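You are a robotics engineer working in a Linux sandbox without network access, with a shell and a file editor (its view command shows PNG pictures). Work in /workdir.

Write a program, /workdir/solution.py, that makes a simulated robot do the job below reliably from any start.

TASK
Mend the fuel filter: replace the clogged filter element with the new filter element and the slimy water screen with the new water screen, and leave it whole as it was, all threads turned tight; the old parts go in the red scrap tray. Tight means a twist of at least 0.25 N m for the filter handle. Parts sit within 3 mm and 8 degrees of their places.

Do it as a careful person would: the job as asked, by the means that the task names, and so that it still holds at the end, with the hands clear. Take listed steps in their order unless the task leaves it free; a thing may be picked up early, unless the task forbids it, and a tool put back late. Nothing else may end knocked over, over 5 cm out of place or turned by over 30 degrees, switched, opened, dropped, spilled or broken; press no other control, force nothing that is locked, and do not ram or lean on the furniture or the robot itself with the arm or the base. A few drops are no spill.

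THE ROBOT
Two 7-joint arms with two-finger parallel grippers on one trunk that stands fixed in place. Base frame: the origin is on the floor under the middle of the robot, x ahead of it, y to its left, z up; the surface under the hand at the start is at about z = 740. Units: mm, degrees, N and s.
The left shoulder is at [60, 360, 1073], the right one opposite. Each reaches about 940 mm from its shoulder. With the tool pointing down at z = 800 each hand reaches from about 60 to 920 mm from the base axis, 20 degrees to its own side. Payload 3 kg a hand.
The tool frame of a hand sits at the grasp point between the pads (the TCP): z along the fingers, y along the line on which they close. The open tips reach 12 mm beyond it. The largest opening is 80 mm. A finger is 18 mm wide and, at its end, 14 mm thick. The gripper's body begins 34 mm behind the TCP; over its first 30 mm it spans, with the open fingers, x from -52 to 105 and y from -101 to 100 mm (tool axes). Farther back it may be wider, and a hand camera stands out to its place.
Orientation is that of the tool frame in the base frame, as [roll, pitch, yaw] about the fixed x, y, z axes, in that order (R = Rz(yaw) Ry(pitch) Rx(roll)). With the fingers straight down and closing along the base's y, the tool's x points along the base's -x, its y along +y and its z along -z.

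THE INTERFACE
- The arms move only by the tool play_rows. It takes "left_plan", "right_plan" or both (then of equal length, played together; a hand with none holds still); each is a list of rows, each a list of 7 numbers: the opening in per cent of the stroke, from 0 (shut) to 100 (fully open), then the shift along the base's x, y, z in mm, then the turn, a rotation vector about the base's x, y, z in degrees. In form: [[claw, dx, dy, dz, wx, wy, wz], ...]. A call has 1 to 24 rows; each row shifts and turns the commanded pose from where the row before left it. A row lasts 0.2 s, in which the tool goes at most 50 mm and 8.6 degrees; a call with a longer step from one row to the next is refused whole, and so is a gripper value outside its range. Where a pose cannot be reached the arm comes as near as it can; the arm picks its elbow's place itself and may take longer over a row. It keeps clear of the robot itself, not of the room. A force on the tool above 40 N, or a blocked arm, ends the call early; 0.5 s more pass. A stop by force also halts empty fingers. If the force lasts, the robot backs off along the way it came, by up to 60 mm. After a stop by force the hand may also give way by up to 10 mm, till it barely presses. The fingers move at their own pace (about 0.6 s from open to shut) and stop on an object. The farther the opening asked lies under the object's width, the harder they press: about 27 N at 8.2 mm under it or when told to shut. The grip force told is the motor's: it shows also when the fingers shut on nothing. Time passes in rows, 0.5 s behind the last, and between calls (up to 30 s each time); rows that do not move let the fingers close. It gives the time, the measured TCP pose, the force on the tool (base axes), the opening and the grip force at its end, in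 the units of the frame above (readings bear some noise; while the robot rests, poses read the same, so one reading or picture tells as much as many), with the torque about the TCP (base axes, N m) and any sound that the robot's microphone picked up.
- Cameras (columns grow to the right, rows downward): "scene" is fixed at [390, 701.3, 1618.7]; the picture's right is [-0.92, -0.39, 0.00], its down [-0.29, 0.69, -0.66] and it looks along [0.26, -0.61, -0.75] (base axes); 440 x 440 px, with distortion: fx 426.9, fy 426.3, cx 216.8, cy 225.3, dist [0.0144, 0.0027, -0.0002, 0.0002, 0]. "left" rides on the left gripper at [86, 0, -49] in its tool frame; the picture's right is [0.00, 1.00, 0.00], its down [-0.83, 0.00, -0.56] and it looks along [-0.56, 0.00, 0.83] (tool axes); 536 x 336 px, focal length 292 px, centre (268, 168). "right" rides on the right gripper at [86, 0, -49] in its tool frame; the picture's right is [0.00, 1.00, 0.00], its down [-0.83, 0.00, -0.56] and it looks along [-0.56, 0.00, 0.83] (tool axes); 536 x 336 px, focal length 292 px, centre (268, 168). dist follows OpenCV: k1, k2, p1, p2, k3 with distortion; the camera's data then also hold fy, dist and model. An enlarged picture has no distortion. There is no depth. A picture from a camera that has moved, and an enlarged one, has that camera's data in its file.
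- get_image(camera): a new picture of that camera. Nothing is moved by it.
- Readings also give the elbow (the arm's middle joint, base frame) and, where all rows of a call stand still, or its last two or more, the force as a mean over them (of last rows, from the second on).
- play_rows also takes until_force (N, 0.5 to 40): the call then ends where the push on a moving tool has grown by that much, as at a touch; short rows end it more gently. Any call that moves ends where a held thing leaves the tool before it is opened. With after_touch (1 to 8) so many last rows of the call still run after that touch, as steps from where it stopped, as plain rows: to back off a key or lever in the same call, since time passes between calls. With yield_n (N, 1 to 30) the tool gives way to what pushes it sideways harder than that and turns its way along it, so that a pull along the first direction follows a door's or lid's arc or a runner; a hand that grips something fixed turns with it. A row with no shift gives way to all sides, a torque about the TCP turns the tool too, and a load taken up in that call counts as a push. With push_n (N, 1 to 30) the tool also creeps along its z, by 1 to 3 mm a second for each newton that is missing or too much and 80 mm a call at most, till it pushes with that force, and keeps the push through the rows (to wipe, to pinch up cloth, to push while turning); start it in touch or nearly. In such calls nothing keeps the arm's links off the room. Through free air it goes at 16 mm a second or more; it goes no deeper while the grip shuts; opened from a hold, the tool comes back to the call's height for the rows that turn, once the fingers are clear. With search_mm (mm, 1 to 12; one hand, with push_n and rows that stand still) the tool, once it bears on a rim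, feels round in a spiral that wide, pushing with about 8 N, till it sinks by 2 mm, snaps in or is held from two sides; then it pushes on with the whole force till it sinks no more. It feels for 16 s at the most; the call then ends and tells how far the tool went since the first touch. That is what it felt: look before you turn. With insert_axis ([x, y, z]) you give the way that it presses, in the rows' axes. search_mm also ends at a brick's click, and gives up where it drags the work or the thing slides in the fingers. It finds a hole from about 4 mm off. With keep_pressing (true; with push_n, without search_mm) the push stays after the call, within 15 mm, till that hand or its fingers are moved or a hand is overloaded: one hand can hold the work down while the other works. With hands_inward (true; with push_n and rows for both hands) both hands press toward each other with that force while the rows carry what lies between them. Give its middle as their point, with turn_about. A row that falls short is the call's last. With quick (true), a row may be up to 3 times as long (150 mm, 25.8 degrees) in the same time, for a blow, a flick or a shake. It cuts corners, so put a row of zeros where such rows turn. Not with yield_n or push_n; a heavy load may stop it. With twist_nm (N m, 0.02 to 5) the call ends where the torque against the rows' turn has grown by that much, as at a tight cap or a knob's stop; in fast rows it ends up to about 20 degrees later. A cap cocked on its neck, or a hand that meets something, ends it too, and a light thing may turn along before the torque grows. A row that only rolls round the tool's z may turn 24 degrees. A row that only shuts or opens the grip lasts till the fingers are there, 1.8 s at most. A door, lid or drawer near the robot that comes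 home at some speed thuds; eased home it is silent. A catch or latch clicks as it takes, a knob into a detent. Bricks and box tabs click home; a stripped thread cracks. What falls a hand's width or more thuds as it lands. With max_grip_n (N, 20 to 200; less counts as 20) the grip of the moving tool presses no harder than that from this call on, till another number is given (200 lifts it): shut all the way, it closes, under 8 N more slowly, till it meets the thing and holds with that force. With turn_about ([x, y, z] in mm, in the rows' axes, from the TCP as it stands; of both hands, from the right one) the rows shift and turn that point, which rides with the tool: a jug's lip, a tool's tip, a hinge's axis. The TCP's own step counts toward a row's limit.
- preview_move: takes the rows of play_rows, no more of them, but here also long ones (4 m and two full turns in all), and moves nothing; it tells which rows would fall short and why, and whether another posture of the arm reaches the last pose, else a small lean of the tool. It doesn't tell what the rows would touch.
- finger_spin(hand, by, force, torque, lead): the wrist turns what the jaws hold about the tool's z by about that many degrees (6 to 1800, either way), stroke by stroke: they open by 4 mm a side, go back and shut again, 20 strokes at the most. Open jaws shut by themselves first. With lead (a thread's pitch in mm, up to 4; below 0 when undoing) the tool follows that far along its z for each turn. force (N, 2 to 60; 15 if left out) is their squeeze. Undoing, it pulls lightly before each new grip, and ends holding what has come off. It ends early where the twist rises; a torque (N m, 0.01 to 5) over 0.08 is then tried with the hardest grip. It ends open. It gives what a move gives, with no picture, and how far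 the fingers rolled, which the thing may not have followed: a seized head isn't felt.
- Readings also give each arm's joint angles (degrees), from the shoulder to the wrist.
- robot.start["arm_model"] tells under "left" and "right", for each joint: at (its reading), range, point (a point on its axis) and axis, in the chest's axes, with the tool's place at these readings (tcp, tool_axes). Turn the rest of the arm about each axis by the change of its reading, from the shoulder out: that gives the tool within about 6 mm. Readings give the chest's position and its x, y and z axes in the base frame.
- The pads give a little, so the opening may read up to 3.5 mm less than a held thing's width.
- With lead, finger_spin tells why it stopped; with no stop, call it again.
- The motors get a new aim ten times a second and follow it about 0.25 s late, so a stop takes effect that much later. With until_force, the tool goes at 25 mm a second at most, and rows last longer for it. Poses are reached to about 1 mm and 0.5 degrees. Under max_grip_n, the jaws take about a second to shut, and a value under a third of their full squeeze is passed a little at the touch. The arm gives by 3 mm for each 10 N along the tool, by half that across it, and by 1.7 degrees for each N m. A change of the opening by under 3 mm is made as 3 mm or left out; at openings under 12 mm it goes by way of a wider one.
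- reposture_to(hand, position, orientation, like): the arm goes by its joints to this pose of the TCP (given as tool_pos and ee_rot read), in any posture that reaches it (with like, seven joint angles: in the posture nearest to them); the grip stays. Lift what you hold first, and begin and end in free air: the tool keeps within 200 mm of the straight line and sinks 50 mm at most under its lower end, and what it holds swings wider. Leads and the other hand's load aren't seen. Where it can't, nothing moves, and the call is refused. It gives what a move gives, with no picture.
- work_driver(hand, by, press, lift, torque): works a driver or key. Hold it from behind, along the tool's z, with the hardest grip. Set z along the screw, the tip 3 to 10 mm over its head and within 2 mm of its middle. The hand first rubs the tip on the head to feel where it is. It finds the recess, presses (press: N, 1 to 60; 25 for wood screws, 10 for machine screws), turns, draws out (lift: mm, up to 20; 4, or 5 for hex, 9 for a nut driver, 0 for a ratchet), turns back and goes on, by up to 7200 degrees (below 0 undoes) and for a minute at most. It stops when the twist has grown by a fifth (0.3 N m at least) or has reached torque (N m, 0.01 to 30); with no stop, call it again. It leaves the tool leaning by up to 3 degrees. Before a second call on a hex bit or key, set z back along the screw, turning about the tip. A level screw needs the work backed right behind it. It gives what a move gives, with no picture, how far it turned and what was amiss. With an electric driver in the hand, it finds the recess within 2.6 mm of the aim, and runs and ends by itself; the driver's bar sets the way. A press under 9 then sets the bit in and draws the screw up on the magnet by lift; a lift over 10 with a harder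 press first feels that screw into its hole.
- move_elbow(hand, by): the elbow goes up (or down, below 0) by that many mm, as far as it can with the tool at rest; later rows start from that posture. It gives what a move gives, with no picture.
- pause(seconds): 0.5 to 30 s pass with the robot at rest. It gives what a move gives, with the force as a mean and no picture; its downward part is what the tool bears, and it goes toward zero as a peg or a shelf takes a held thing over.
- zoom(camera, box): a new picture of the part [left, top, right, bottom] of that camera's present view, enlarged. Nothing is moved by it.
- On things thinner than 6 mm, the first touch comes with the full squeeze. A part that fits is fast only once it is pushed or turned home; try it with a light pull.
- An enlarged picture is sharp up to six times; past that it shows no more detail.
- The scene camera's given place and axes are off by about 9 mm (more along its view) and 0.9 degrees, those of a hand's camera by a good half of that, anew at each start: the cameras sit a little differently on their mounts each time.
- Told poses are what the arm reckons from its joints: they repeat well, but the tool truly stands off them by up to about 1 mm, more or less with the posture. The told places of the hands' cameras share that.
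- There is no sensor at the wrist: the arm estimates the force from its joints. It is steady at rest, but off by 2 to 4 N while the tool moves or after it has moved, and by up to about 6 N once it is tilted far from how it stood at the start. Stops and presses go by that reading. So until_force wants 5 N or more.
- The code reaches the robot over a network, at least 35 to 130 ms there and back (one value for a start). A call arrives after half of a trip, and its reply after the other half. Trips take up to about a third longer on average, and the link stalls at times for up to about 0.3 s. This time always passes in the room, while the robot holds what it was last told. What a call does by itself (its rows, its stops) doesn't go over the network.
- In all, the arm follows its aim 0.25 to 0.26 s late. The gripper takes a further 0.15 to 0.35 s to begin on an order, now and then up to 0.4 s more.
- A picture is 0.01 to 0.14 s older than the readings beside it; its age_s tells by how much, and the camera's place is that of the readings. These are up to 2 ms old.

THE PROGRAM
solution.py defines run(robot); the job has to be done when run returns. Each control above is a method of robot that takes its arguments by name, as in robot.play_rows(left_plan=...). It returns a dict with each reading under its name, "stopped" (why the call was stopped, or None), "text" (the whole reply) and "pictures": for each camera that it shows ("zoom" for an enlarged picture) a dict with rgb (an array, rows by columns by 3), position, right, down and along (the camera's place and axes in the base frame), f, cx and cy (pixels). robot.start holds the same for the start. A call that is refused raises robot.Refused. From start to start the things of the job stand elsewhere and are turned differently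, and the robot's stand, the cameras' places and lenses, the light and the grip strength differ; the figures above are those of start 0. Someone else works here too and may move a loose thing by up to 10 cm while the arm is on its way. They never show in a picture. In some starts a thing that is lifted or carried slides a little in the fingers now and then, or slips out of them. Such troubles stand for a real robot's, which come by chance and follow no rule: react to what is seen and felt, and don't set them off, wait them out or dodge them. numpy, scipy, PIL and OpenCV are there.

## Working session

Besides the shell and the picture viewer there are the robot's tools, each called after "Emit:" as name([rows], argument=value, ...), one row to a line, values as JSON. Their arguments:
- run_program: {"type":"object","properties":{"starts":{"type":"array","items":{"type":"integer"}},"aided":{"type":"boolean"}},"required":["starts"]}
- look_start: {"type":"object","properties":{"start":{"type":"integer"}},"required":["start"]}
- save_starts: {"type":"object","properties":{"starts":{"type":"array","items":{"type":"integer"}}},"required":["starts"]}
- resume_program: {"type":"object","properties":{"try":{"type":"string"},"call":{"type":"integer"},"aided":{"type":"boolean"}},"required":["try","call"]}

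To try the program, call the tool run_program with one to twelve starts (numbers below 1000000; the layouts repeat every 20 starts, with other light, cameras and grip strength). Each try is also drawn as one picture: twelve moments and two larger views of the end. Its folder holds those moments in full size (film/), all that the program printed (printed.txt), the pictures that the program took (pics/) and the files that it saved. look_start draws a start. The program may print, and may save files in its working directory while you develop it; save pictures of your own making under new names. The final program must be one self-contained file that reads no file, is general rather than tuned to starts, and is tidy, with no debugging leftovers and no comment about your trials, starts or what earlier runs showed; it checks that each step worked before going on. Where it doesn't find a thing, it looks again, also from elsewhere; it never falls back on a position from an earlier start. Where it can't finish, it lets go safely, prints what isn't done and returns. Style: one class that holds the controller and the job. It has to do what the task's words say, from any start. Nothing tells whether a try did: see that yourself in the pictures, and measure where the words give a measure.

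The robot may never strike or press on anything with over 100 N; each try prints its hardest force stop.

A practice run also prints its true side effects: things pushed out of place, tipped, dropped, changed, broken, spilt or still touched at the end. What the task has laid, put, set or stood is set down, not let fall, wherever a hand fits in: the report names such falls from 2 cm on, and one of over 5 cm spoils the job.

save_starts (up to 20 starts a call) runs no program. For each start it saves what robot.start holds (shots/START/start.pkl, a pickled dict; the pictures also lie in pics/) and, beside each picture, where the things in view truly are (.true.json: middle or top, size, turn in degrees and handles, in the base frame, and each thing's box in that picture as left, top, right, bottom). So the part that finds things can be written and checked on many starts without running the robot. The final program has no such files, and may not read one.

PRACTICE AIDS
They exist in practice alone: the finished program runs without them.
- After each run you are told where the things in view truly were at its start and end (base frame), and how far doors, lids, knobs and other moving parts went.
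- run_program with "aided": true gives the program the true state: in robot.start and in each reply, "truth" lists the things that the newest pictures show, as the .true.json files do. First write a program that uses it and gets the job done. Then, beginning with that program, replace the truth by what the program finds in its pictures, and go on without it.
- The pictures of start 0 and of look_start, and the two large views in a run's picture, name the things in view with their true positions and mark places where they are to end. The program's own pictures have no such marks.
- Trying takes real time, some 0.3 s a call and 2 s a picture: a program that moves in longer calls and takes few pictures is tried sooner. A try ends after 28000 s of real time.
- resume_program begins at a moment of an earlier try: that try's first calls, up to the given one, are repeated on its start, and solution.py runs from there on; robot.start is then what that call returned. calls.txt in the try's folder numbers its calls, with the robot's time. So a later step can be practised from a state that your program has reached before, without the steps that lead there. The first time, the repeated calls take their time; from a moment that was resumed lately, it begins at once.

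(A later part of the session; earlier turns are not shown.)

```bash
cd /workdir && wc -l src/*.py dev/*.py && cat src/a_geometry.py src/b_models.py
```

```text
   207 src/a_geometry.py
   112 src/b_models.py
   240 src/c_vision.py
   109 src/d_arms.py
   386 src/e_job.py
   670 dev/_all.py
    50 dev/base.py
    41 dev/base2.py
    10 dev/col.py
    45 dev/dims.py
   116 dev/exp012.py
    35 dev/kin.py
    24 dev/lib.py
    16 dev/map.py
    11 dev/mont.py
    19 dev/st.py
    11 dev/t.py
    15 dev/t2.py
    20 dev/tab.py
  2137 total
"""Mends the fuel filter: a new water screen and a new element go in, the old ones go to the scrap tray.

Every thing is a small model of boxes and cylinders.  The models are fitted to the edges in the hand
cameras' pictures, and the same models keep the planned moves clear of the things.  Units are mm,
degrees and N; a pose is a 4 x 4 matrix.
"""
import functools
import itertools
from types import SimpleNamespace as Record

import cv2
import numpy as np
from scipy.ndimage import map_coordinates
from scipy.optimize import least_squares
from scipy.spatial.transform import Rotation


# ---------------------------------------------------------------------------------------------- poses

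def shift(x=0.0, y=0.0, z=0.0):
    pose = np.eye(4)
    pose[:3, 3] = x, y, z
    return pose


def motion(step):
    """The pose of a six-vector: a shift and a rotation vector."""
    pose = shift(*step[:3])
    pose[:3, :3] = cv2.Rodrigues(np.radians(np.array(step[3:], float)))[0]
    return pose


def turn(x=0.0, y=0.0, z=0.0):
    return motion([0, 0, 0, x, y, z])


def apply(pose, points):
    return points @ np.swapaxes(pose[..., :3, :3], -1, -2) + pose[..., None, :3, 3]


def inverse(pose):
    return np.linalg.inv(pose)


def difference(start, end):
    """The shift and the rotation vector, both in base axes, that lead from one pose to another."""
    spin = Rotation.from_matrix(end[..., :3, :3] @ np.swapaxes(start[..., :3, :3], -1, -2))
    return np.concatenate([end[..., :3, 3] - start[..., :3, 3], spin.as_rotvec(degrees=True)], -1)


def moved(pose, step):
    """The pose after a shift and a turn about its own origin, both in base axes."""
    result = turn(*step[3:]) @ pose
    result[:3, 3] = pose[:3, 3] + step[:3]
    return result


def at_height(pose, z):
    return shift(z=z - pose[2, 3]) @ pose


def between(start, end, mm, degrees):
    """Poses along the straight way from start to end, no farther apart than given."""
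    step = difference(start, end)
    count = int(np.ceil(max(np.linalg.norm(step[:3]) / mm, np.linalg.norm(step[3:]) / degrees, 1e-3)))
    return [moved(start, step * (i + 1) / count) for i in range(count)]


def along(way, mm, degrees):
    """Poses from a way's first to its last, no farther apart than given."""
    return np.array([way[0]] + [pose for leg in itertools.pairwise(way) for pose in between(*leg, mm, degrees)])


def gap(first, second):
    return np.linalg.norm(first[:3, 3] - second[:3, 3])


def tilt_of(pose):
    return np.degrees(np.arccos(np.clip(pose[2, 2], -1, 1)))


def lattice(step, x=0.0, y=0.0, z=0.0):
    """Points a step apart round the origin, out to the given distances."""
    lines = [step * np.arange(-(reach // step), reach // step + 1) for reach in (x, y, z)]
    return np.stack(np.meshgrid(*lines, indexing="ij"), -1).reshape(-1, 3)


def best_apart(points, costs, spacing, count):
    """The indices of the cheapest points that keep some way from each other."""
    chosen, costs = [], np.array(costs, float)
    while len(chosen) < count and np.isfinite(costs).any():
        chosen.append(np.argmin(costs))
        costs[np.linalg.norm(points - points[chosen[-1]], axis=1) < spacing] = np.inf
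    return chosen


# --------------------------------------------------------------------------------------------- solids

def box(x, y, z, frame=np.eye(4), colour=None, drawn=True, opaque=True, rounded=False):
    """A solid between three pairs of bounds.  Its edges are looked for in pictures if it is `drawn`."""
    low, high = np.transpose([x, y, z]).astype(float)
    solid = Record(frame=np.eye(4), half=(high - low) / 2, rounded=rounded, colour=colour, drawn=drawn, opaque=opaque)
    solid.marks = skin([solid], solid.half.max() / 2.5)
    solid.frame = frame @ shift(*(low + high) / 2)
    return solid


def cylinder(radius, z, frame=np.eye(4), **looks):
    return box((-radius, radius), (-radius, radius), z, frame, rounded=True, **looks)


def ring(radius, z):
    return cylinder(radius, (z, z))


def placed(shape, pose, grow=0.0):
    return [Record(**dict(vars(s), frame=pose @ s.frame, half=s.half + grow)) for s in shape]


def distance(solid, points):
    """Signed distance of points from a solid."""
    local = np.abs((points - solid.frame[:3, 3]) @ solid.frame[:3, :3])
    if solid.rounded:
        out = np.stack([np.hypot(local[..., 0], local[..., 1]), local[..., 2]], -1) - solid.half[1:]
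    else:
        out = local - solid.half
    return np.linalg.norm(np.maximum(out, 0), axis=-1) + np.minimum(out.max(-1), 0)


def skin(shape, step):
    """Points on the surface of a shape, about a step apart."""
    clouds = []
    for solid in shape:
        x, y, z = (np.linspace(-h, h, int(2 * h / step) + 2) for h in solid.half)
        if solid.rounded:
            angles = np.linspace(0, 2 * np.pi, int(2 * np.pi * x[-1] / step) + 6, endpoint=False)
            circle = np.c_[np.cos(angles), np.sin(angles)]
            levels = [(x[-1], level) for level in z] + list(itertools.product(x[:-1][x[:-1] >= 0], z[[0, -1]]))
            points = np.vstack([np.c_[circle * r, np.full(len(circle), level)] for r, level in levels])
        else:
            points = np.stack(np.meshgrid(x, y, z), -1).reshape(-1, 3)
            points = points[np.isclose(np.abs(points), solid.half).any(1)]
        clouds.append(apply(solid.frame, points))
    return np.vstack(clouds)


def collides(cloud, poses, solids):
    """For each pose, whether it brings a point of the cloud into one of the solids."""
    points = apply(np.asarray(poses), cloud)
    low, high = points.min(1), points.max(1)
    hit = np.zeros(len(points), bool)
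    for solid in solids:
        middle, reach = solid.frame[:3, 3], np.abs(solid.frame[:3, :3]) @ solid.half
        near = np.flatnonzero(~hit & (low < middle + reach).all(1) & (high > middle - reach).all(1))
        which, point = np.nonzero(np.abs(points[near, :, 2] - middle[2]) < reach[2])
        hit[near[which[distance(solid, points[near[which], point]) < 0]]] = True
    return hit


def hidden(shape, points, eye, grow=-0.3):
    """Which points cannot be seen from the eye because the shape is in the way."""
    result = np.zeros(len(points), bool)
    for solid in shape:
        half = solid.half + grow
        if not solid.opaque or half.min() <= 0:
            continue
        start = (points - solid.frame[:3, 3]) @ solid.frame[:3, :3]
        way = (eye - points) @ solid.frame[:3, :3] + 1e-9
        ends = np.sort([(-half - start) / way, (half - start) / way], 0)
        enter, leave = np.maximum(ends[0].max(1), 0), np.minimum(ends[1].min(1), 1)
        if solid.rounded:
            speed = (way[:, :2] ** 2).sum(1)
            middle = -(start[:, :2] * way[:, :2]).sum(1) / speed
            width = np.sqrt(np.maximum(middle ** 2 - ((start[:, :2] ** 2).sum(1) - half[0] ** 2) / speed, 0))
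            enter, leave = np.maximum(enter, middle - width), np.minimum(leave, middle + width)
        result |= enter < leave
    return result


def outline(shape, eye, step):
    """Points on the rims, corners and flanks of a shape that the eye sees, and the lines' directions."""
    points, ways = [], []
    for solid in shape:
        if not solid.drawn:
            continue
        half, lines, local = solid.half, [], []
        if solid.rounded:
            angles = np.linspace(0, 2 * np.pi, int(2 * np.pi * half[0] / step) + 4, endpoint=False)
            circle = np.c_[np.cos(angles), np.sin(angles), 0 * angles]
            local += [(circle * half + [0, 0, z], circle[:, [1, 0, 2]] * [-1, 1, 0]) for z in {-half[2], half[2]}]
            x, y, _ = (eye - solid.frame[:3, 3]) @ solid.frame[:3, :3]
            if np.hypot(x, y) > half[0]:
                flanks = np.arctan2(y, x) + np.array([-1, 1]) * np.arccos(half[0] / np.hypot(x, y))
                lines = [(half * [np.cos(a), np.sin(a), 0], 2) for a in flanks]
        else:
            lines = [(half * np.roll([0, a, b], axis), axis) for axis in range(3) for a in (-1, 1) for b in (-1, 1)]
        for middle, axis in lines:
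            count = int(2 * half[axis] / step)
            way = np.tile(np.eye(3)[axis], (count, 1))
            local.append((middle + way * (np.arange(count)[:, None] - (count - 1) / 2) * step, way))
        points += [apply(solid.frame, p) for p, _ in local]
        ways += [w @ solid.frame[:3, :3].T for _, w in local]
    points, ways = np.vstack(points), np.vstack(ways)
    seen = ~hidden(shape, points, eye)
    return points[seen], ways[seen]


# --------------------------------------------------------------------------------------------- models

SIDES = {"left": 1, "right": -1}
TABLE_HEIGHT = 740.0
POST_TOP = 174.0
TRAY_FLOOR = 4.0
PITCH = 1.5
THREAD_LENGTH = 6.5
ALL_ROUND = range(0, 360, 15)
SPARE_LEANS = (0, 20, -20, 35, -35, 45, -45, 60, -60, 120, -120, 135, -135, 150, -150)

FILTER, TRAY, LEAFLET = "filter", "scrap tray", "leaflet"
HANDLE, COVER, SPRING = "filter handle", "filter cover", "spring plate"
OLD_ELEMENT, NEW_ELEMENT = "clogged filter element", "new filter element"
OLD_SCREEN, NEW_SCREEN = "slimy water screen", "new water screen"
POST, ASIDE = "post", "table"


def grips(level, width, leans, azimuths=ALL_ROUND):
    """Ways to pinch a part at a level of its axis, the best first.  A positive lean raises the camera."""
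    return [Record(level=level, width=width, lean=lean, azimuths=azimuths) for lean in leans]


def thing(shape, grain=8, tilts=(0,), period=0, seat=None, usual=(), spare=(), seat_lean=None):
    """A model with its origin under its middle.

    It is sought in steps of `grain`, can rest at the `tilts` and looks the same after a turn by `period`
    (0 if it is round).  On the post it sits at `seat`, where the hand may have to lean by `seat_lean`.
    """
    cloud = skin(shape, grain)
    return Record(shape=shape, cloud=cloud, middle=np.array([0, 0, cloud[:, 2].max() / 2]), grain=grain,
                  size=np.linalg.norm(np.ptp(cloud, axis=0)), tilts=tilts, period=period, seat=seat,
                  usual=list(usual), spare=list(spare), seat_lean=seat_lean)


def element(cap, paper):
    shape = [cylinder(28, (0, 2), colour=cap), cylinder(27.5, (2, 54), colour=paper),
             cylinder(28, (54, 56), colour=cap), ring(7, 0), ring(7, 56)]
    return thing(shape, tilts=(0, 90), seat=66, usual=grips(46, 55, (50, 55, 60)),
                 spare=grips(46, 55, SPARE_LEANS[:7]))


def screen(colour, leans):
    shape = [cylinder(27, (0, 24), colour=colour), ring(7, 0), ring(7, 24)]
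    return thing(shape, tilts=(0, 90), seat=42, usual=grips(21, 53, leans), seat_lean=70,
                 spare=grips(18, 53, SPARE_LEANS[:9]))


PIPE = shift(z=24) @ turn(x=90)
MODELS = {
    FILTER: thing([box((-54.5, 54.5), (-66, 66), (0, 6.5), colour="dark"), cylinder(43, (6.5, 49)), ring(37, 49),
                   cylinder(6, (49, 160)), cylinder(4.8, (160, POST_TOP)), cylinder(11, (-66, 66), PIPE, drawn=False),
                   cylinder(8, (66, 77), PIPE, colour="red"), cylinder(8, (-77, -66), PIPE, colour="red"),
                   cylinder(9, (53, 61), shift(z=18) @ turn(y=-90), colour="yellow")], grain=12, period=360),
    TRAY: thing([box((-95, 95), (-65, 65), (0, TRAY_FLOOR), colour="red")]
                + [box((-100, 100), y, (0, 35), colour="red") for y in ((-70, -65), (65, 70))]
                + [box(x, (-70, 70), (0, 35), colour="red") for x in ((-100, -95), (95, 100))], grain=20, period=180),
    LEAFLET: thing([box((0, 3), (-210, 210), (0, 297), shift(x=-96) @ turn(y=27), colour="foreign"),
                    box((-20, 96), (-210, 210), (0, 140), drawn=False)], grain=40, period=360),
    HANDLE: thing([cylinder(11, (0, 28), colour="yellow"),
                   cylinder(5.5, (-30, 30), shift(z=22.5) @ turn(y=90), colour="yellow")],
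                  grain=6, tilts=(0, 90, 180), period=180, seat=161, usual=grips(18, 22, (0,), (0, 180)),
                  spare=grips(22.5, 60, SPARE_LEANS, (90, 270))),
    COVER: thing([cylinder(35.5, (0, 8), colour="dark", opaque=False), cylinder(35.5, (8, 102), opaque=False),
                  cylinder(16, (103, 119), colour="dark")],
                 tilts=(0, 90, 180), seat=42, usual=grips(117.5, 32, (0,)) + grips(118.5, 32, (-10, 10)),
                 spare=grips(119.5, 32, SPARE_LEANS[1:9]) + grips(10, 71, SPARE_LEANS[9:])),
    SPRING: thing([cylinder(20, (0, 3), colour="steel"), cylinder(12, (3, 18), colour="steel")],
                  grain=6, tilts=(0, 116, 180), seat=122, usual=grips(20, 25, (0, -10, 10)),
                  spare=grips(19, 25, SPARE_LEANS[1:9]) + grips(1.5, 40, SPARE_LEANS)),
    OLD_ELEMENT: element("dark", "dark"),
    NEW_ELEMENT: element("white", "foreign"),
    OLD_SCREEN: screen("dark", (25, 30)),
    NEW_SCREEN: screen("yellow", (50, 45)),
}
WRIST = 207.0
LENS = shift(86, 0, -49) @ turn(y=-34)
HAND_BODY = [box((-22, 22), (-102, 102), (-45, -34)), box((-32, 32), (-102, 102), (-100, -45)),
             box((-52, -32), (-15, 15), (-85, -45)), box((32, 92), (-8, 8), (-95, -68)),
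             box((-12, 12), (-12, 12), (-30, -6), LENS), cylinder(48, (-WRIST, -100))]


def fingers(opening):
    return [box((-x, x), (opening / 2, opening / 2 + thickness), z, turn(z=side))
            for x, thickness, z in ((9, 14, (-8, 12)), (10.5, 26, (-34, -8))) for side in (0, 180)]


@functools.cache
def hand_cloud(opening):
    return np.vstack([skin(HAND_BODY, 10), skin(fingers(opening), 6)])


def opening_for(grip):
    return min(80, grip.width + 22)


def middle_of(model, pose):
    return pose[:3, :3] @ model.middle + pose[:3, 3]


def resting(model, attitude, spot):
    """The pose of a thing that is turned as given, with its middle over the spot and its foot on it."""
    x, y, _ = middle_of(model, attitude)
    return shift(*spot) @ shift(-x, -y, -apply(attitude, model.cloud)[:, 2].min()) @ attitude


def attitudes(model, step, tilts=None):
    """The ways in which a thing can rest, a step apart in their heading."""
    return [turn(z=heading) @ turn(x=tilt) for tilt in tilts or model.tilts
            for heading in range(0, 360 if tilt % 180 else model.period or 1, step)]
```

```bash
cd /workdir && cat src/c_vision.py src/d_arms.py
```

```text
# --------------------------------------------------------------------------------------------- vision

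def ramp(value, low, high):
    return np.clip((value - low) / (high - low), 0, 1)


def log_colours(picture):
    """Blueness, redness and lightness of every pixel, as logarithms."""
    red, green, blue = np.moveaxis(np.log(cv2.GaussianBlur(picture["rgb"].astype(np.float32), (0, 0), 1) + 8), -1, 0)
    return np.stack([blue - red, red - green, green])


def table_tone(picture):
    """The colour of the blue table, as this camera renders it."""
    colours = log_colours(picture)
    return np.median(colours[:, colours[0] >= np.percentile(colours[0], 65)], axis=1)


def make_view(hand, picture, tone, mount, blinds):
    """A picture with its camera, its colour classes and the solids that ride in front of the lens."""
    camera = shift(*picture["position"])
    camera[:3, :3] = Rotation.from_matrix(np.c_[picture["right"], picture["down"], picture["along"]]).as_matrix()
    red, green, blue = np.moveaxis(picture["rgb"].astype(np.float32), -1, 0)
    image = np.dstack([(red + green + blue) / 3, 1.5 * (blue - red), 1.5 * green - 0.75 * (red + blue)])
    blueness, redness, light = log_colours(picture) - tone[:, None, None]
    around = cv2.medianBlur(np.uint8(np.clip(128 + 60 * light[::4, ::4], 0, 255)), 21).astype(np.float32)
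    contrast = light - (cv2.resize(around, light.shape[::-1]) - 128) / 60
    warmth = -blueness - redness
    is_red = ramp(redness - warmth, 0.12, 0.3) * ramp(redness, 0.3, 0.45)
    foreign = ramp(-blueness, 0.16, 0.3) * (1 - is_red)
    colours = dict(foreign=foreign, red=is_red, plain=1 - foreign - is_red,
                   yellow=ramp(warmth, 0.42, 0.65) * ramp(light, -1.3, -0.9),
                   white=foreign * ramp(-warmth, -0.6, -0.45) * ramp(light, -0.3, 0.1),
                   dark=np.maximum(foreign, ramp(-contrast, 0.6, 0.9) * (1 - is_red)) * ramp(-light, -0.3, 0.1),
                   steel=np.maximum(ramp(-blueness, 0.1, 0.22), ramp(np.abs(contrast), 0.25, 0.5)) * (1 - is_red))
    return Record(hand=hand, camera=camera @ mount, centre=np.array([picture["cx"], picture["cy"]]) - 0.5,
                  f=picture["f"], image=image, colours=colours, blinds=blinds, blurred={})


def project(view, points, camera=None):
    """The pixels of points; points behind the lens land far outside the picture."""
    camera = view.camera if camera is None else camera
    local = (points - camera[:3, 3]) @ camera[:3, :3]
    return np.where(local[..., 2:] > 20, view.centre + view.f * local[..., :2] / np.maximum(local[..., 2:], 20), -1e4)


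def in_picture(view, pixels, border=2):
    return ((pixels >= border) & (pixels <= np.array(view.image.shape[1::-1]) - 1 - border)).all(-1)


def pick(image, pixels):
    """The image's values at the nearest pixels."""
    column, row = np.moveaxis(np.rint(pixels).astype(int), -1, 0)
    return image[np.clip(row, 0, image.shape[0] - 1), np.clip(column, 0, image.shape[1] - 1)]


def blurred(view, sigma):
    if sigma not in view.blurred:
        view.blurred[sigma] = cv2.GaussianBlur(view.image, (0, 0), sigma)
    return view.blurred[sigma]


def in_sight(view, points, others):
    return in_picture(view, project(view, points)) & ~hidden(view.blinds + others, points, view.camera[:3, 3], 0.5)


def pixels_per_mm(view, point):
    return view.f / np.linalg.norm(point - view.camera[:3, 3])


def seen_outline(view, shape, others, spacing):
    """The shape's outline in a view, some pixels apart: points, their pixels and the normals in the picture."""
    points, ways = outline(shape, view.camera[:3, 3], spacing / pixels_per_mm(view, shape[0].frame[:3, 3]))
    seen = in_sight(view, points, others)
    points, ways = points[seen], ways[seen]
    pixels = project(view, points)
    ahead = project(view, points + 0.1 * ways) - pixels
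    return points, pixels, ahead[:, ::-1] * [1, -1] / (np.linalg.norm(ahead, axis=1, keepdims=True) + 1e-9)


def find_edges(view, pixels, normals, reach):
    """How far along each normal the likeliest edge lies, and how clear it is (0 to 1)."""
    offsets = np.arange(-reach - 1.5, reach + 1.6, 0.5)
    tangents = normals[:, ::-1] * [1, -1]
    spots = (pixels[:, None, None] + offsets[:, None, None] * normals[:, None, None]
             + np.array([-1.0, 1.0])[:, None] * tangents[:, None, None])
    image = blurred(view, 0.7)
    values = np.stack([map_coordinates(image[..., c], [spots[..., 1], spots[..., 0]], order=1, mode="nearest")
                       for c in range(3)], -1)
    profile = values.mean(2)
    across = np.linalg.norm(profile[:, 2:] - profile[:, :-2], axis=-1)
    clutter = np.linalg.norm(values[:, 2:-2, 1] - values[:, 2:-2, 0], axis=-1) / 2
    before, here, after = across[:, :-2], across[:, 1:-1], across[:, 2:]
    clear = ramp(here - clutter, 1.5, 8) * (here >= before) * (here > after)
    best = np.argmax(clear * here ** 0.3 * np.exp(-0.5 * (offsets[2:-2] / reach) ** 2), 1)
    before, here, after, clear = (a[np.arange(len(best)), best] for a in (before, here, after, clear))
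    fine = np.clip(0.25 * (after - before) / np.maximum(2 * here - before - after, 1e-6), -0.25, 0.25)
    return offsets[2:-2][best] + fine, clear


def fit(views, shape, pose, spread, others):
    """Moves a shape onto the edges in the views, by about `spread` (three shifts and three turns)."""
    state, prior = np.zeros(6), 1 / np.array(spread, float) ** 2
    for reach in (5, 3, 2):
        now = moved(pose, state)
        nudges = np.array([moved(pose, state + 0.01 * unit) for unit in np.eye(6)]) @ inverse(now)
        parts = []
        for view in views:
            points, pixels, normals = seen_outline(view, placed(shape, now), others, 3)
            offsets, clear = find_edges(view, pixels, normals, reach)
            slopes = ((project(view, apply(nudges, points)) - pixels) * normals).sum(-1) / 0.01
            parts.append(np.vstack([slopes, offsets, clear * min(2, 100 / max(len(points), 1))]))
        slopes, (offsets, weights) = np.split(np.hstack(parts), [6])
        step = np.zeros(6)
        for _ in range(5):
            weighted = slopes * weights / (1 + (3 * (step @ slopes - offsets) / reach) ** 2)
            step = np.linalg.solve(weighted @ slopes.T + np.diag(prior), weighted @ offsets - prior * state)
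        state += step
    return moved(pose, state)


def seen_marks(shape, eye):
    """For each colour of a shape, the points of that colour that face the eye."""
    marks = {}
    for solid in shape:
        if solid.colour:
            marks.setdefault(solid.colour, []).append(apply(solid.frame, solid.marks))
    marks = {colour: np.vstack(points) for colour, points in marks.items()}
    return {colour: points[~hidden(shape, points, eye)] for colour, points in marks.items()}


def likeness(views, shape, others, slack, shifts=np.zeros((1, 3))):
    """For each shift of a shape, how well the views show its edges, to `slack` mm, and its colours (0 to 1)."""
    edges, colours = [np.zeros((len(shifts), 6))], {}
    for view in views:
        reach = max(1.5, slack * pixels_per_mm(view, shape[0].frame[:3, 3]))
        image = blurred(view, max(0.7, round(reach / 3)))
        points, _, normals = seen_outline(view, shape, others, 2 * reach)
        pixels = project(view, points + shifts[:, None])
        across, clutter = (np.linalg.norm(pick(image, pixels + way) - pick(image, pixels - way), axis=-1)
                           for way in (reach * normals, reach * normals[:, ::-1] * [1, -1]))
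        edges.append(ramp(across - 1.5 * clutter, 4, 18))
        for colour, points in seen_marks(shape, view.camera[:3, 3]).items():
            pixels = project(view, points[in_sight(view, points, others)] + shifts[:, None])
            colours.setdefault(colour, [np.full((len(shifts), 2), 0.4)]).append(pick(view.colours[colour], pixels))
    shares = [np.hstack(values).mean(1) for values in colours.values()]
    return np.hstack(edges).mean(1) * np.prod(shares, 0) ** (1 / len(shares))


def match(views, model, shape, poses, shifts, spread, others):
    """The best score and pose of a shape, out of some poses, each tried at all shifts and then refined."""
    def best_shift(pose, slack, offsets):
        scores = likeness(views, placed(shape, pose), others, slack, offsets)
        return scores.max(), shift(*offsets[scores.argmax()]) @ pose

    coarse = np.abs(shifts[shifts != 0]).min(initial=2)
    results = []
    for _, pose in sorted((best_shift(pose, coarse, shifts) for pose in poses), key=lambda result: -result[0])[:3]:
        step = coarse
        while step > 3.5:
            step /= 2
            swing = min(8, np.degrees(3 * step / model.size))
            tries = [moved(pose, np.array([0, 0, 0, 0, 0, k * swing])) for k in range(-2, 3)]
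            pose = max((best_shift(p, step, lattice(step, 3 * step, 3 * step)) for p in tries), key=lambda r: r[0])[1]
        pose = fit(views, shape, pose, spread, others)
        results.append((likeness(views, placed(shape, pose), others, 1)[0], pose))
    return max(results, key=lambda result: result[0])


def uncovered(view, solids):
    """A mask of the pixels that none of the solids covers, with a rim of zeros."""
    mask = np.pad(np.ones(np.array(view.image.shape[:2]) - 2, np.float32), 1)
    for solid in view.blinds + solids:
        pixels = project(view, apply(solid.frame, solid.marks + 3 * np.sign(solid.marks)))
        pixels = pixels[(np.abs(pixels) < 5e3).all(1)]
        if len(pixels):
            cv2.fillConvexPoly(mask, cv2.convexHull(np.int32(pixels)), 0)
    return mask


def bare_table(views, height, margin):
    """Points of the table top that have nothing but bare table within the margin."""
    grid = lattice(10, 500, 750) + [720, 0, height]
    bare = np.max([pick(view.colours["plain"] * uncovered(view, []), project(view, grid)) for view in views], 0)
    bare = cv2.medianBlur(np.uint8(bare > 0.5).reshape(-1, 151), 3)
    labels = cv2.connectedComponents(np.uint8(cv2.distanceTransform(np.pad(bare, 1), cv2.DIST_L2, 5) > margin / 10))[1]
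    labels = labels[1:-1, 1:-1].ravel()
    sizes = np.bincount(labels)
    return grid[(labels > 0) & (sizes[labels] >= 0.2 * sizes[1:].max(initial=0))]


def likely_places(views, model, shape, height, others, count):
    """Poses on the table where the views show the shape's colours on plain ground, the best first."""
    table = bare_table(views, height, 30)
    if not len(table):
        return []
    inside = np.maximum(np.ptp(table, axis=0)[:2] / 2 + 30 - model.size / 5, 0)
    spots = lattice(model.grain, *inside) + (table.min(0) + table.max(0)) / 2
    masks = [uncovered(view, others) for view in views]
    eye = np.mean([view.camera[:3, 3] for view in views], 0) - spots.mean(0)

    def evidence(colour, points, where, neutral):
        points = points[::len(points) // 30 + 1] + where[:, None]
        pixels = [project(view, points) for view in views]
        return np.mean([pick(mask, p) * (pick(view.colours[colour], p) - neutral)
                        for view, mask, p in zip(views, masks, pixels)], (0, 2))

    def score(pose, where):
        solids = placed(shape, pose)
        marks = {colour: points for colour, points in seen_marks(solids, eye).items() if len(points)}
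        ground = lattice(model.grain, model.size, model.size)
        room = np.min([distance(solid, ground) for solid in solids], 0) / model.grain
        ground = ground[(room > 0.9) & (room < 2) & ~hidden(solids, ground, eye, model.grain)]
        around = [evidence(colour, ground, where, 0) for colour in {"foreign", *marks} - {"dark", "steel"}]
        return np.mean([evidence(*mark, where, 0.35) for mark in marks.items()], 0) - 0.5 * np.max(around, 0)

    spots = spots[evidence("plain", model.middle * [[0.2], [1], [1.8]], spots, 0.8) < 0]
    poses = [resting(model, attitude, (0, 0, 0)) for attitude in attitudes(model, 20)]
    scores = np.array([score(pose, spots) for pose in poses])
    return [shift(*spots[i]) @ poses[scores[:, i].argmax()]
            for i in best_apart(spots, -scores.max(0), 5 * model.grain, count) if scores[:, i].max() > 0]


def calibrate(sightings, cloud):
    """One pose of the filter and each camera's error on its mount, from where single views saw the filter."""
    first = sightings[0].pose
    spread = np.array([20, 20, 1.5, 0.2, 0.2, 10] + [4, 4, 5, 0.5, 0.5, 0.5] * len(SIDES))

    def unpack(state):
        return moved(at_height(first, TABLE_HEIGHT), state[:6]), dict(zip(SIDES, map(motion, state[6:].reshape(-1, 6))))

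    def errors(state):
        pose, mounts = unpack(state)
        misses = [(project(s.view, apply(pose, cloud), s.view.camera @ mounts[s.view.hand])
                   - project(s.view, apply(s.pose, cloud))).ravel() for s in sightings]
        return np.concatenate([state / spread] + [miss * 4 / np.sqrt(len(cloud)) for miss in misses])

    return unpack(least_squares(errors, np.zeros(len(spread))).x)


# ----------------------------------------------------------------------------------------------- arms

POSTURES = np.array([[q1, 35, q3, 95, q5, 60, q7] for q1, q3 in ((10, 10), (35, -25)) for q5 in (-100, 0, 100)
                     for q7 in (-150, -45, 60)], float)
TURN_WEIGHT = 3.5


def make_arm(start, hand):
    model = start["arm_model"][hand]
    chest = shift(*start["chest position"])
    chest[:3, :3] = Rotation.from_matrix(np.transpose(start["chest axes"])).as_matrix()
    tool = shift(*model["tcp"])
    tool[:3, :3] = Rotation.from_matrix(np.transpose(model["tool_axes"])).as_matrix()
    points, axes = np.array(model["point"]), np.array(model["axis"])
    axes /= np.linalg.norm(axes, axis=1, keepdims=True)
    twists = np.zeros((len(axes), 4, 4))
    twists[:, :3, :3] = [np.cross(np.eye(3), axis) for axis in axes]
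    twists[:, :3, 3] = np.cross(points, axes)
    return Record(chest=chest, tool=tool, points=points, axes=axes, twists=twists, at=np.array(model["at"]),
                  limits=np.transpose(model["range"]) + [[4], [-4]])


def forward(arm, joints):
    """For rows of joint angles: the tool's poses, and points on and directions of the joints' axes."""
    pose = np.tile(arm.chest, (len(joints), 1, 1))
    points, axes = [], []
    for point, axis, twist, angle in zip(arm.points, arm.axes, arm.twists, np.radians(joints - arm.at).T):
        points.append(pose[:, :3, :3] @ point + pose[:, :3, 3])
        axes.append(pose[:, :3, :3] @ axis)
        angle = angle[:, None, None]
        pose = pose @ (np.eye(4) + np.sin(angle) * twist + (1 - np.cos(angle)) * (twist @ twist))
    return pose @ arm.tool, np.stack(points, 1), np.stack(axes, 1)


def solve(arm, goals, joints, solids, rounds):
    """Joint angles for the goals, found from the given ones, and how awkward they are (infinite if no good)."""
    for done in range(rounds + 1):
        pose, points, axes = forward(arm, joints)
        error = difference(pose, goals) * np.repeat([1, TURN_WEIGHT], 3)
        if done == rounds or np.abs(error).max() < 0.5:
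            break
        slopes = np.dstack([np.radians(np.cross(axes, pose[:, None, :3, 3] - points)), TURN_WEIGHT * axes])
        step = (slopes @ np.linalg.solve(slopes.swapaxes(1, 2) @ slopes + 0.05 * np.eye(6), error[..., None]))[..., 0]
        joints = np.clip(joints + step / np.maximum(1, np.abs(step).max(1, keepdims=True) / 30), *arm.limits)
    forearm = np.linspace(points[:, 3], points[:, 4], 6)
    room = np.min([distance(solid, forearm) for solid in solids], (0, 1))
    near_limit = np.maximum(25 - np.minimum(joints - arm.limits[0], arm.limits[1] - joints), 0)
    strain = ((near_limit ** 2).sum(1) + np.maximum(65 - joints[:, 3], 0) ** 2) / 20
    strain += np.maximum(1200 - points[:, 3, 2], 0) / 10 + np.maximum(110 - room, 0) / 3
    return joints, np.where((np.abs(error).max(1) < 2) & (room > 75), strain, np.inf)


def postures_for(arm, goals, solids):
    """For each goal, joint angles from every starting posture and how awkward they are."""
    joints, strain = solve(arm, np.repeat(goals, len(POSTURES), 0), np.tile(POSTURES, (len(goals), 1)), solids, 14)
    return joints.reshape(len(goals), len(POSTURES), -1), strain.reshape(len(goals), -1)


def follow(arm, way, joints, solids):
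    """The joint angles at the end of a way, for rows of angles at its start, and the worst strain on it."""
    worst = np.zeros(len(joints))
    for goal in along(way, 70, 15):
        joints, strain = solve(arm, goal, joints, solids, 5)
        worst = np.maximum(worst, strain)
        if np.isinf(worst).all():
            break
    return joints, worst


def route(start, end, cloud, solids):
    """The lowest way up, across and down that keeps the cloud out of the solids, or None."""
    ends = start[2, 3], end[2, 3]
    for height in np.arange(min(ends), max(ends) + 250, 30):
        across = [at_height(start, max(ends[0], height)), at_height(end, max(ends[1], height))]
        if not collides(cloud, along(across, 20, 8), solids).any():
            return [start] + across + [end]
    return None


def backed(tool):
    """The tool drawn back along its fingers, to where its camera faces the place that it left."""
    return tool @ shift(z=-80)


def high_up(hand, tool):
    """A pose with the tool's orientation, well above the things on the hand's own side."""
    pose = tool.copy()
    pose[:3, 3] = np.array([420, 300 * SIDES[hand], 1360]) + WRIST * tool[:3, 2]
    return pose


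def off_post(model, seated):
    """The tool's way from a part's seat up to where the part is clear of the post.

    `seated` is the tool's pose on the seated part.  A part that sits too deep for that lean is taken at a
    flatter one, and it swivels between the pads near the top of the post, which holds it upright.
    """
    clear = shift(z=POST_TOP + 14 - model.seat) @ seated
    if model.seat_lean is None:
        return [seated, clear]
    flat = seated @ turn(y=model.seat_lean - (180 - tilt_of(seated)))
    rise = shift(z=POST_TOP - 40 - model.seat)
    return [flat, rise @ flat, rise @ seated, clear]


def grasp_pose(grip, azimuth):
    return shift(z=grip.level) @ turn(z=azimuth) @ turn(y=-grip.lean) @ turn(x=180)
```

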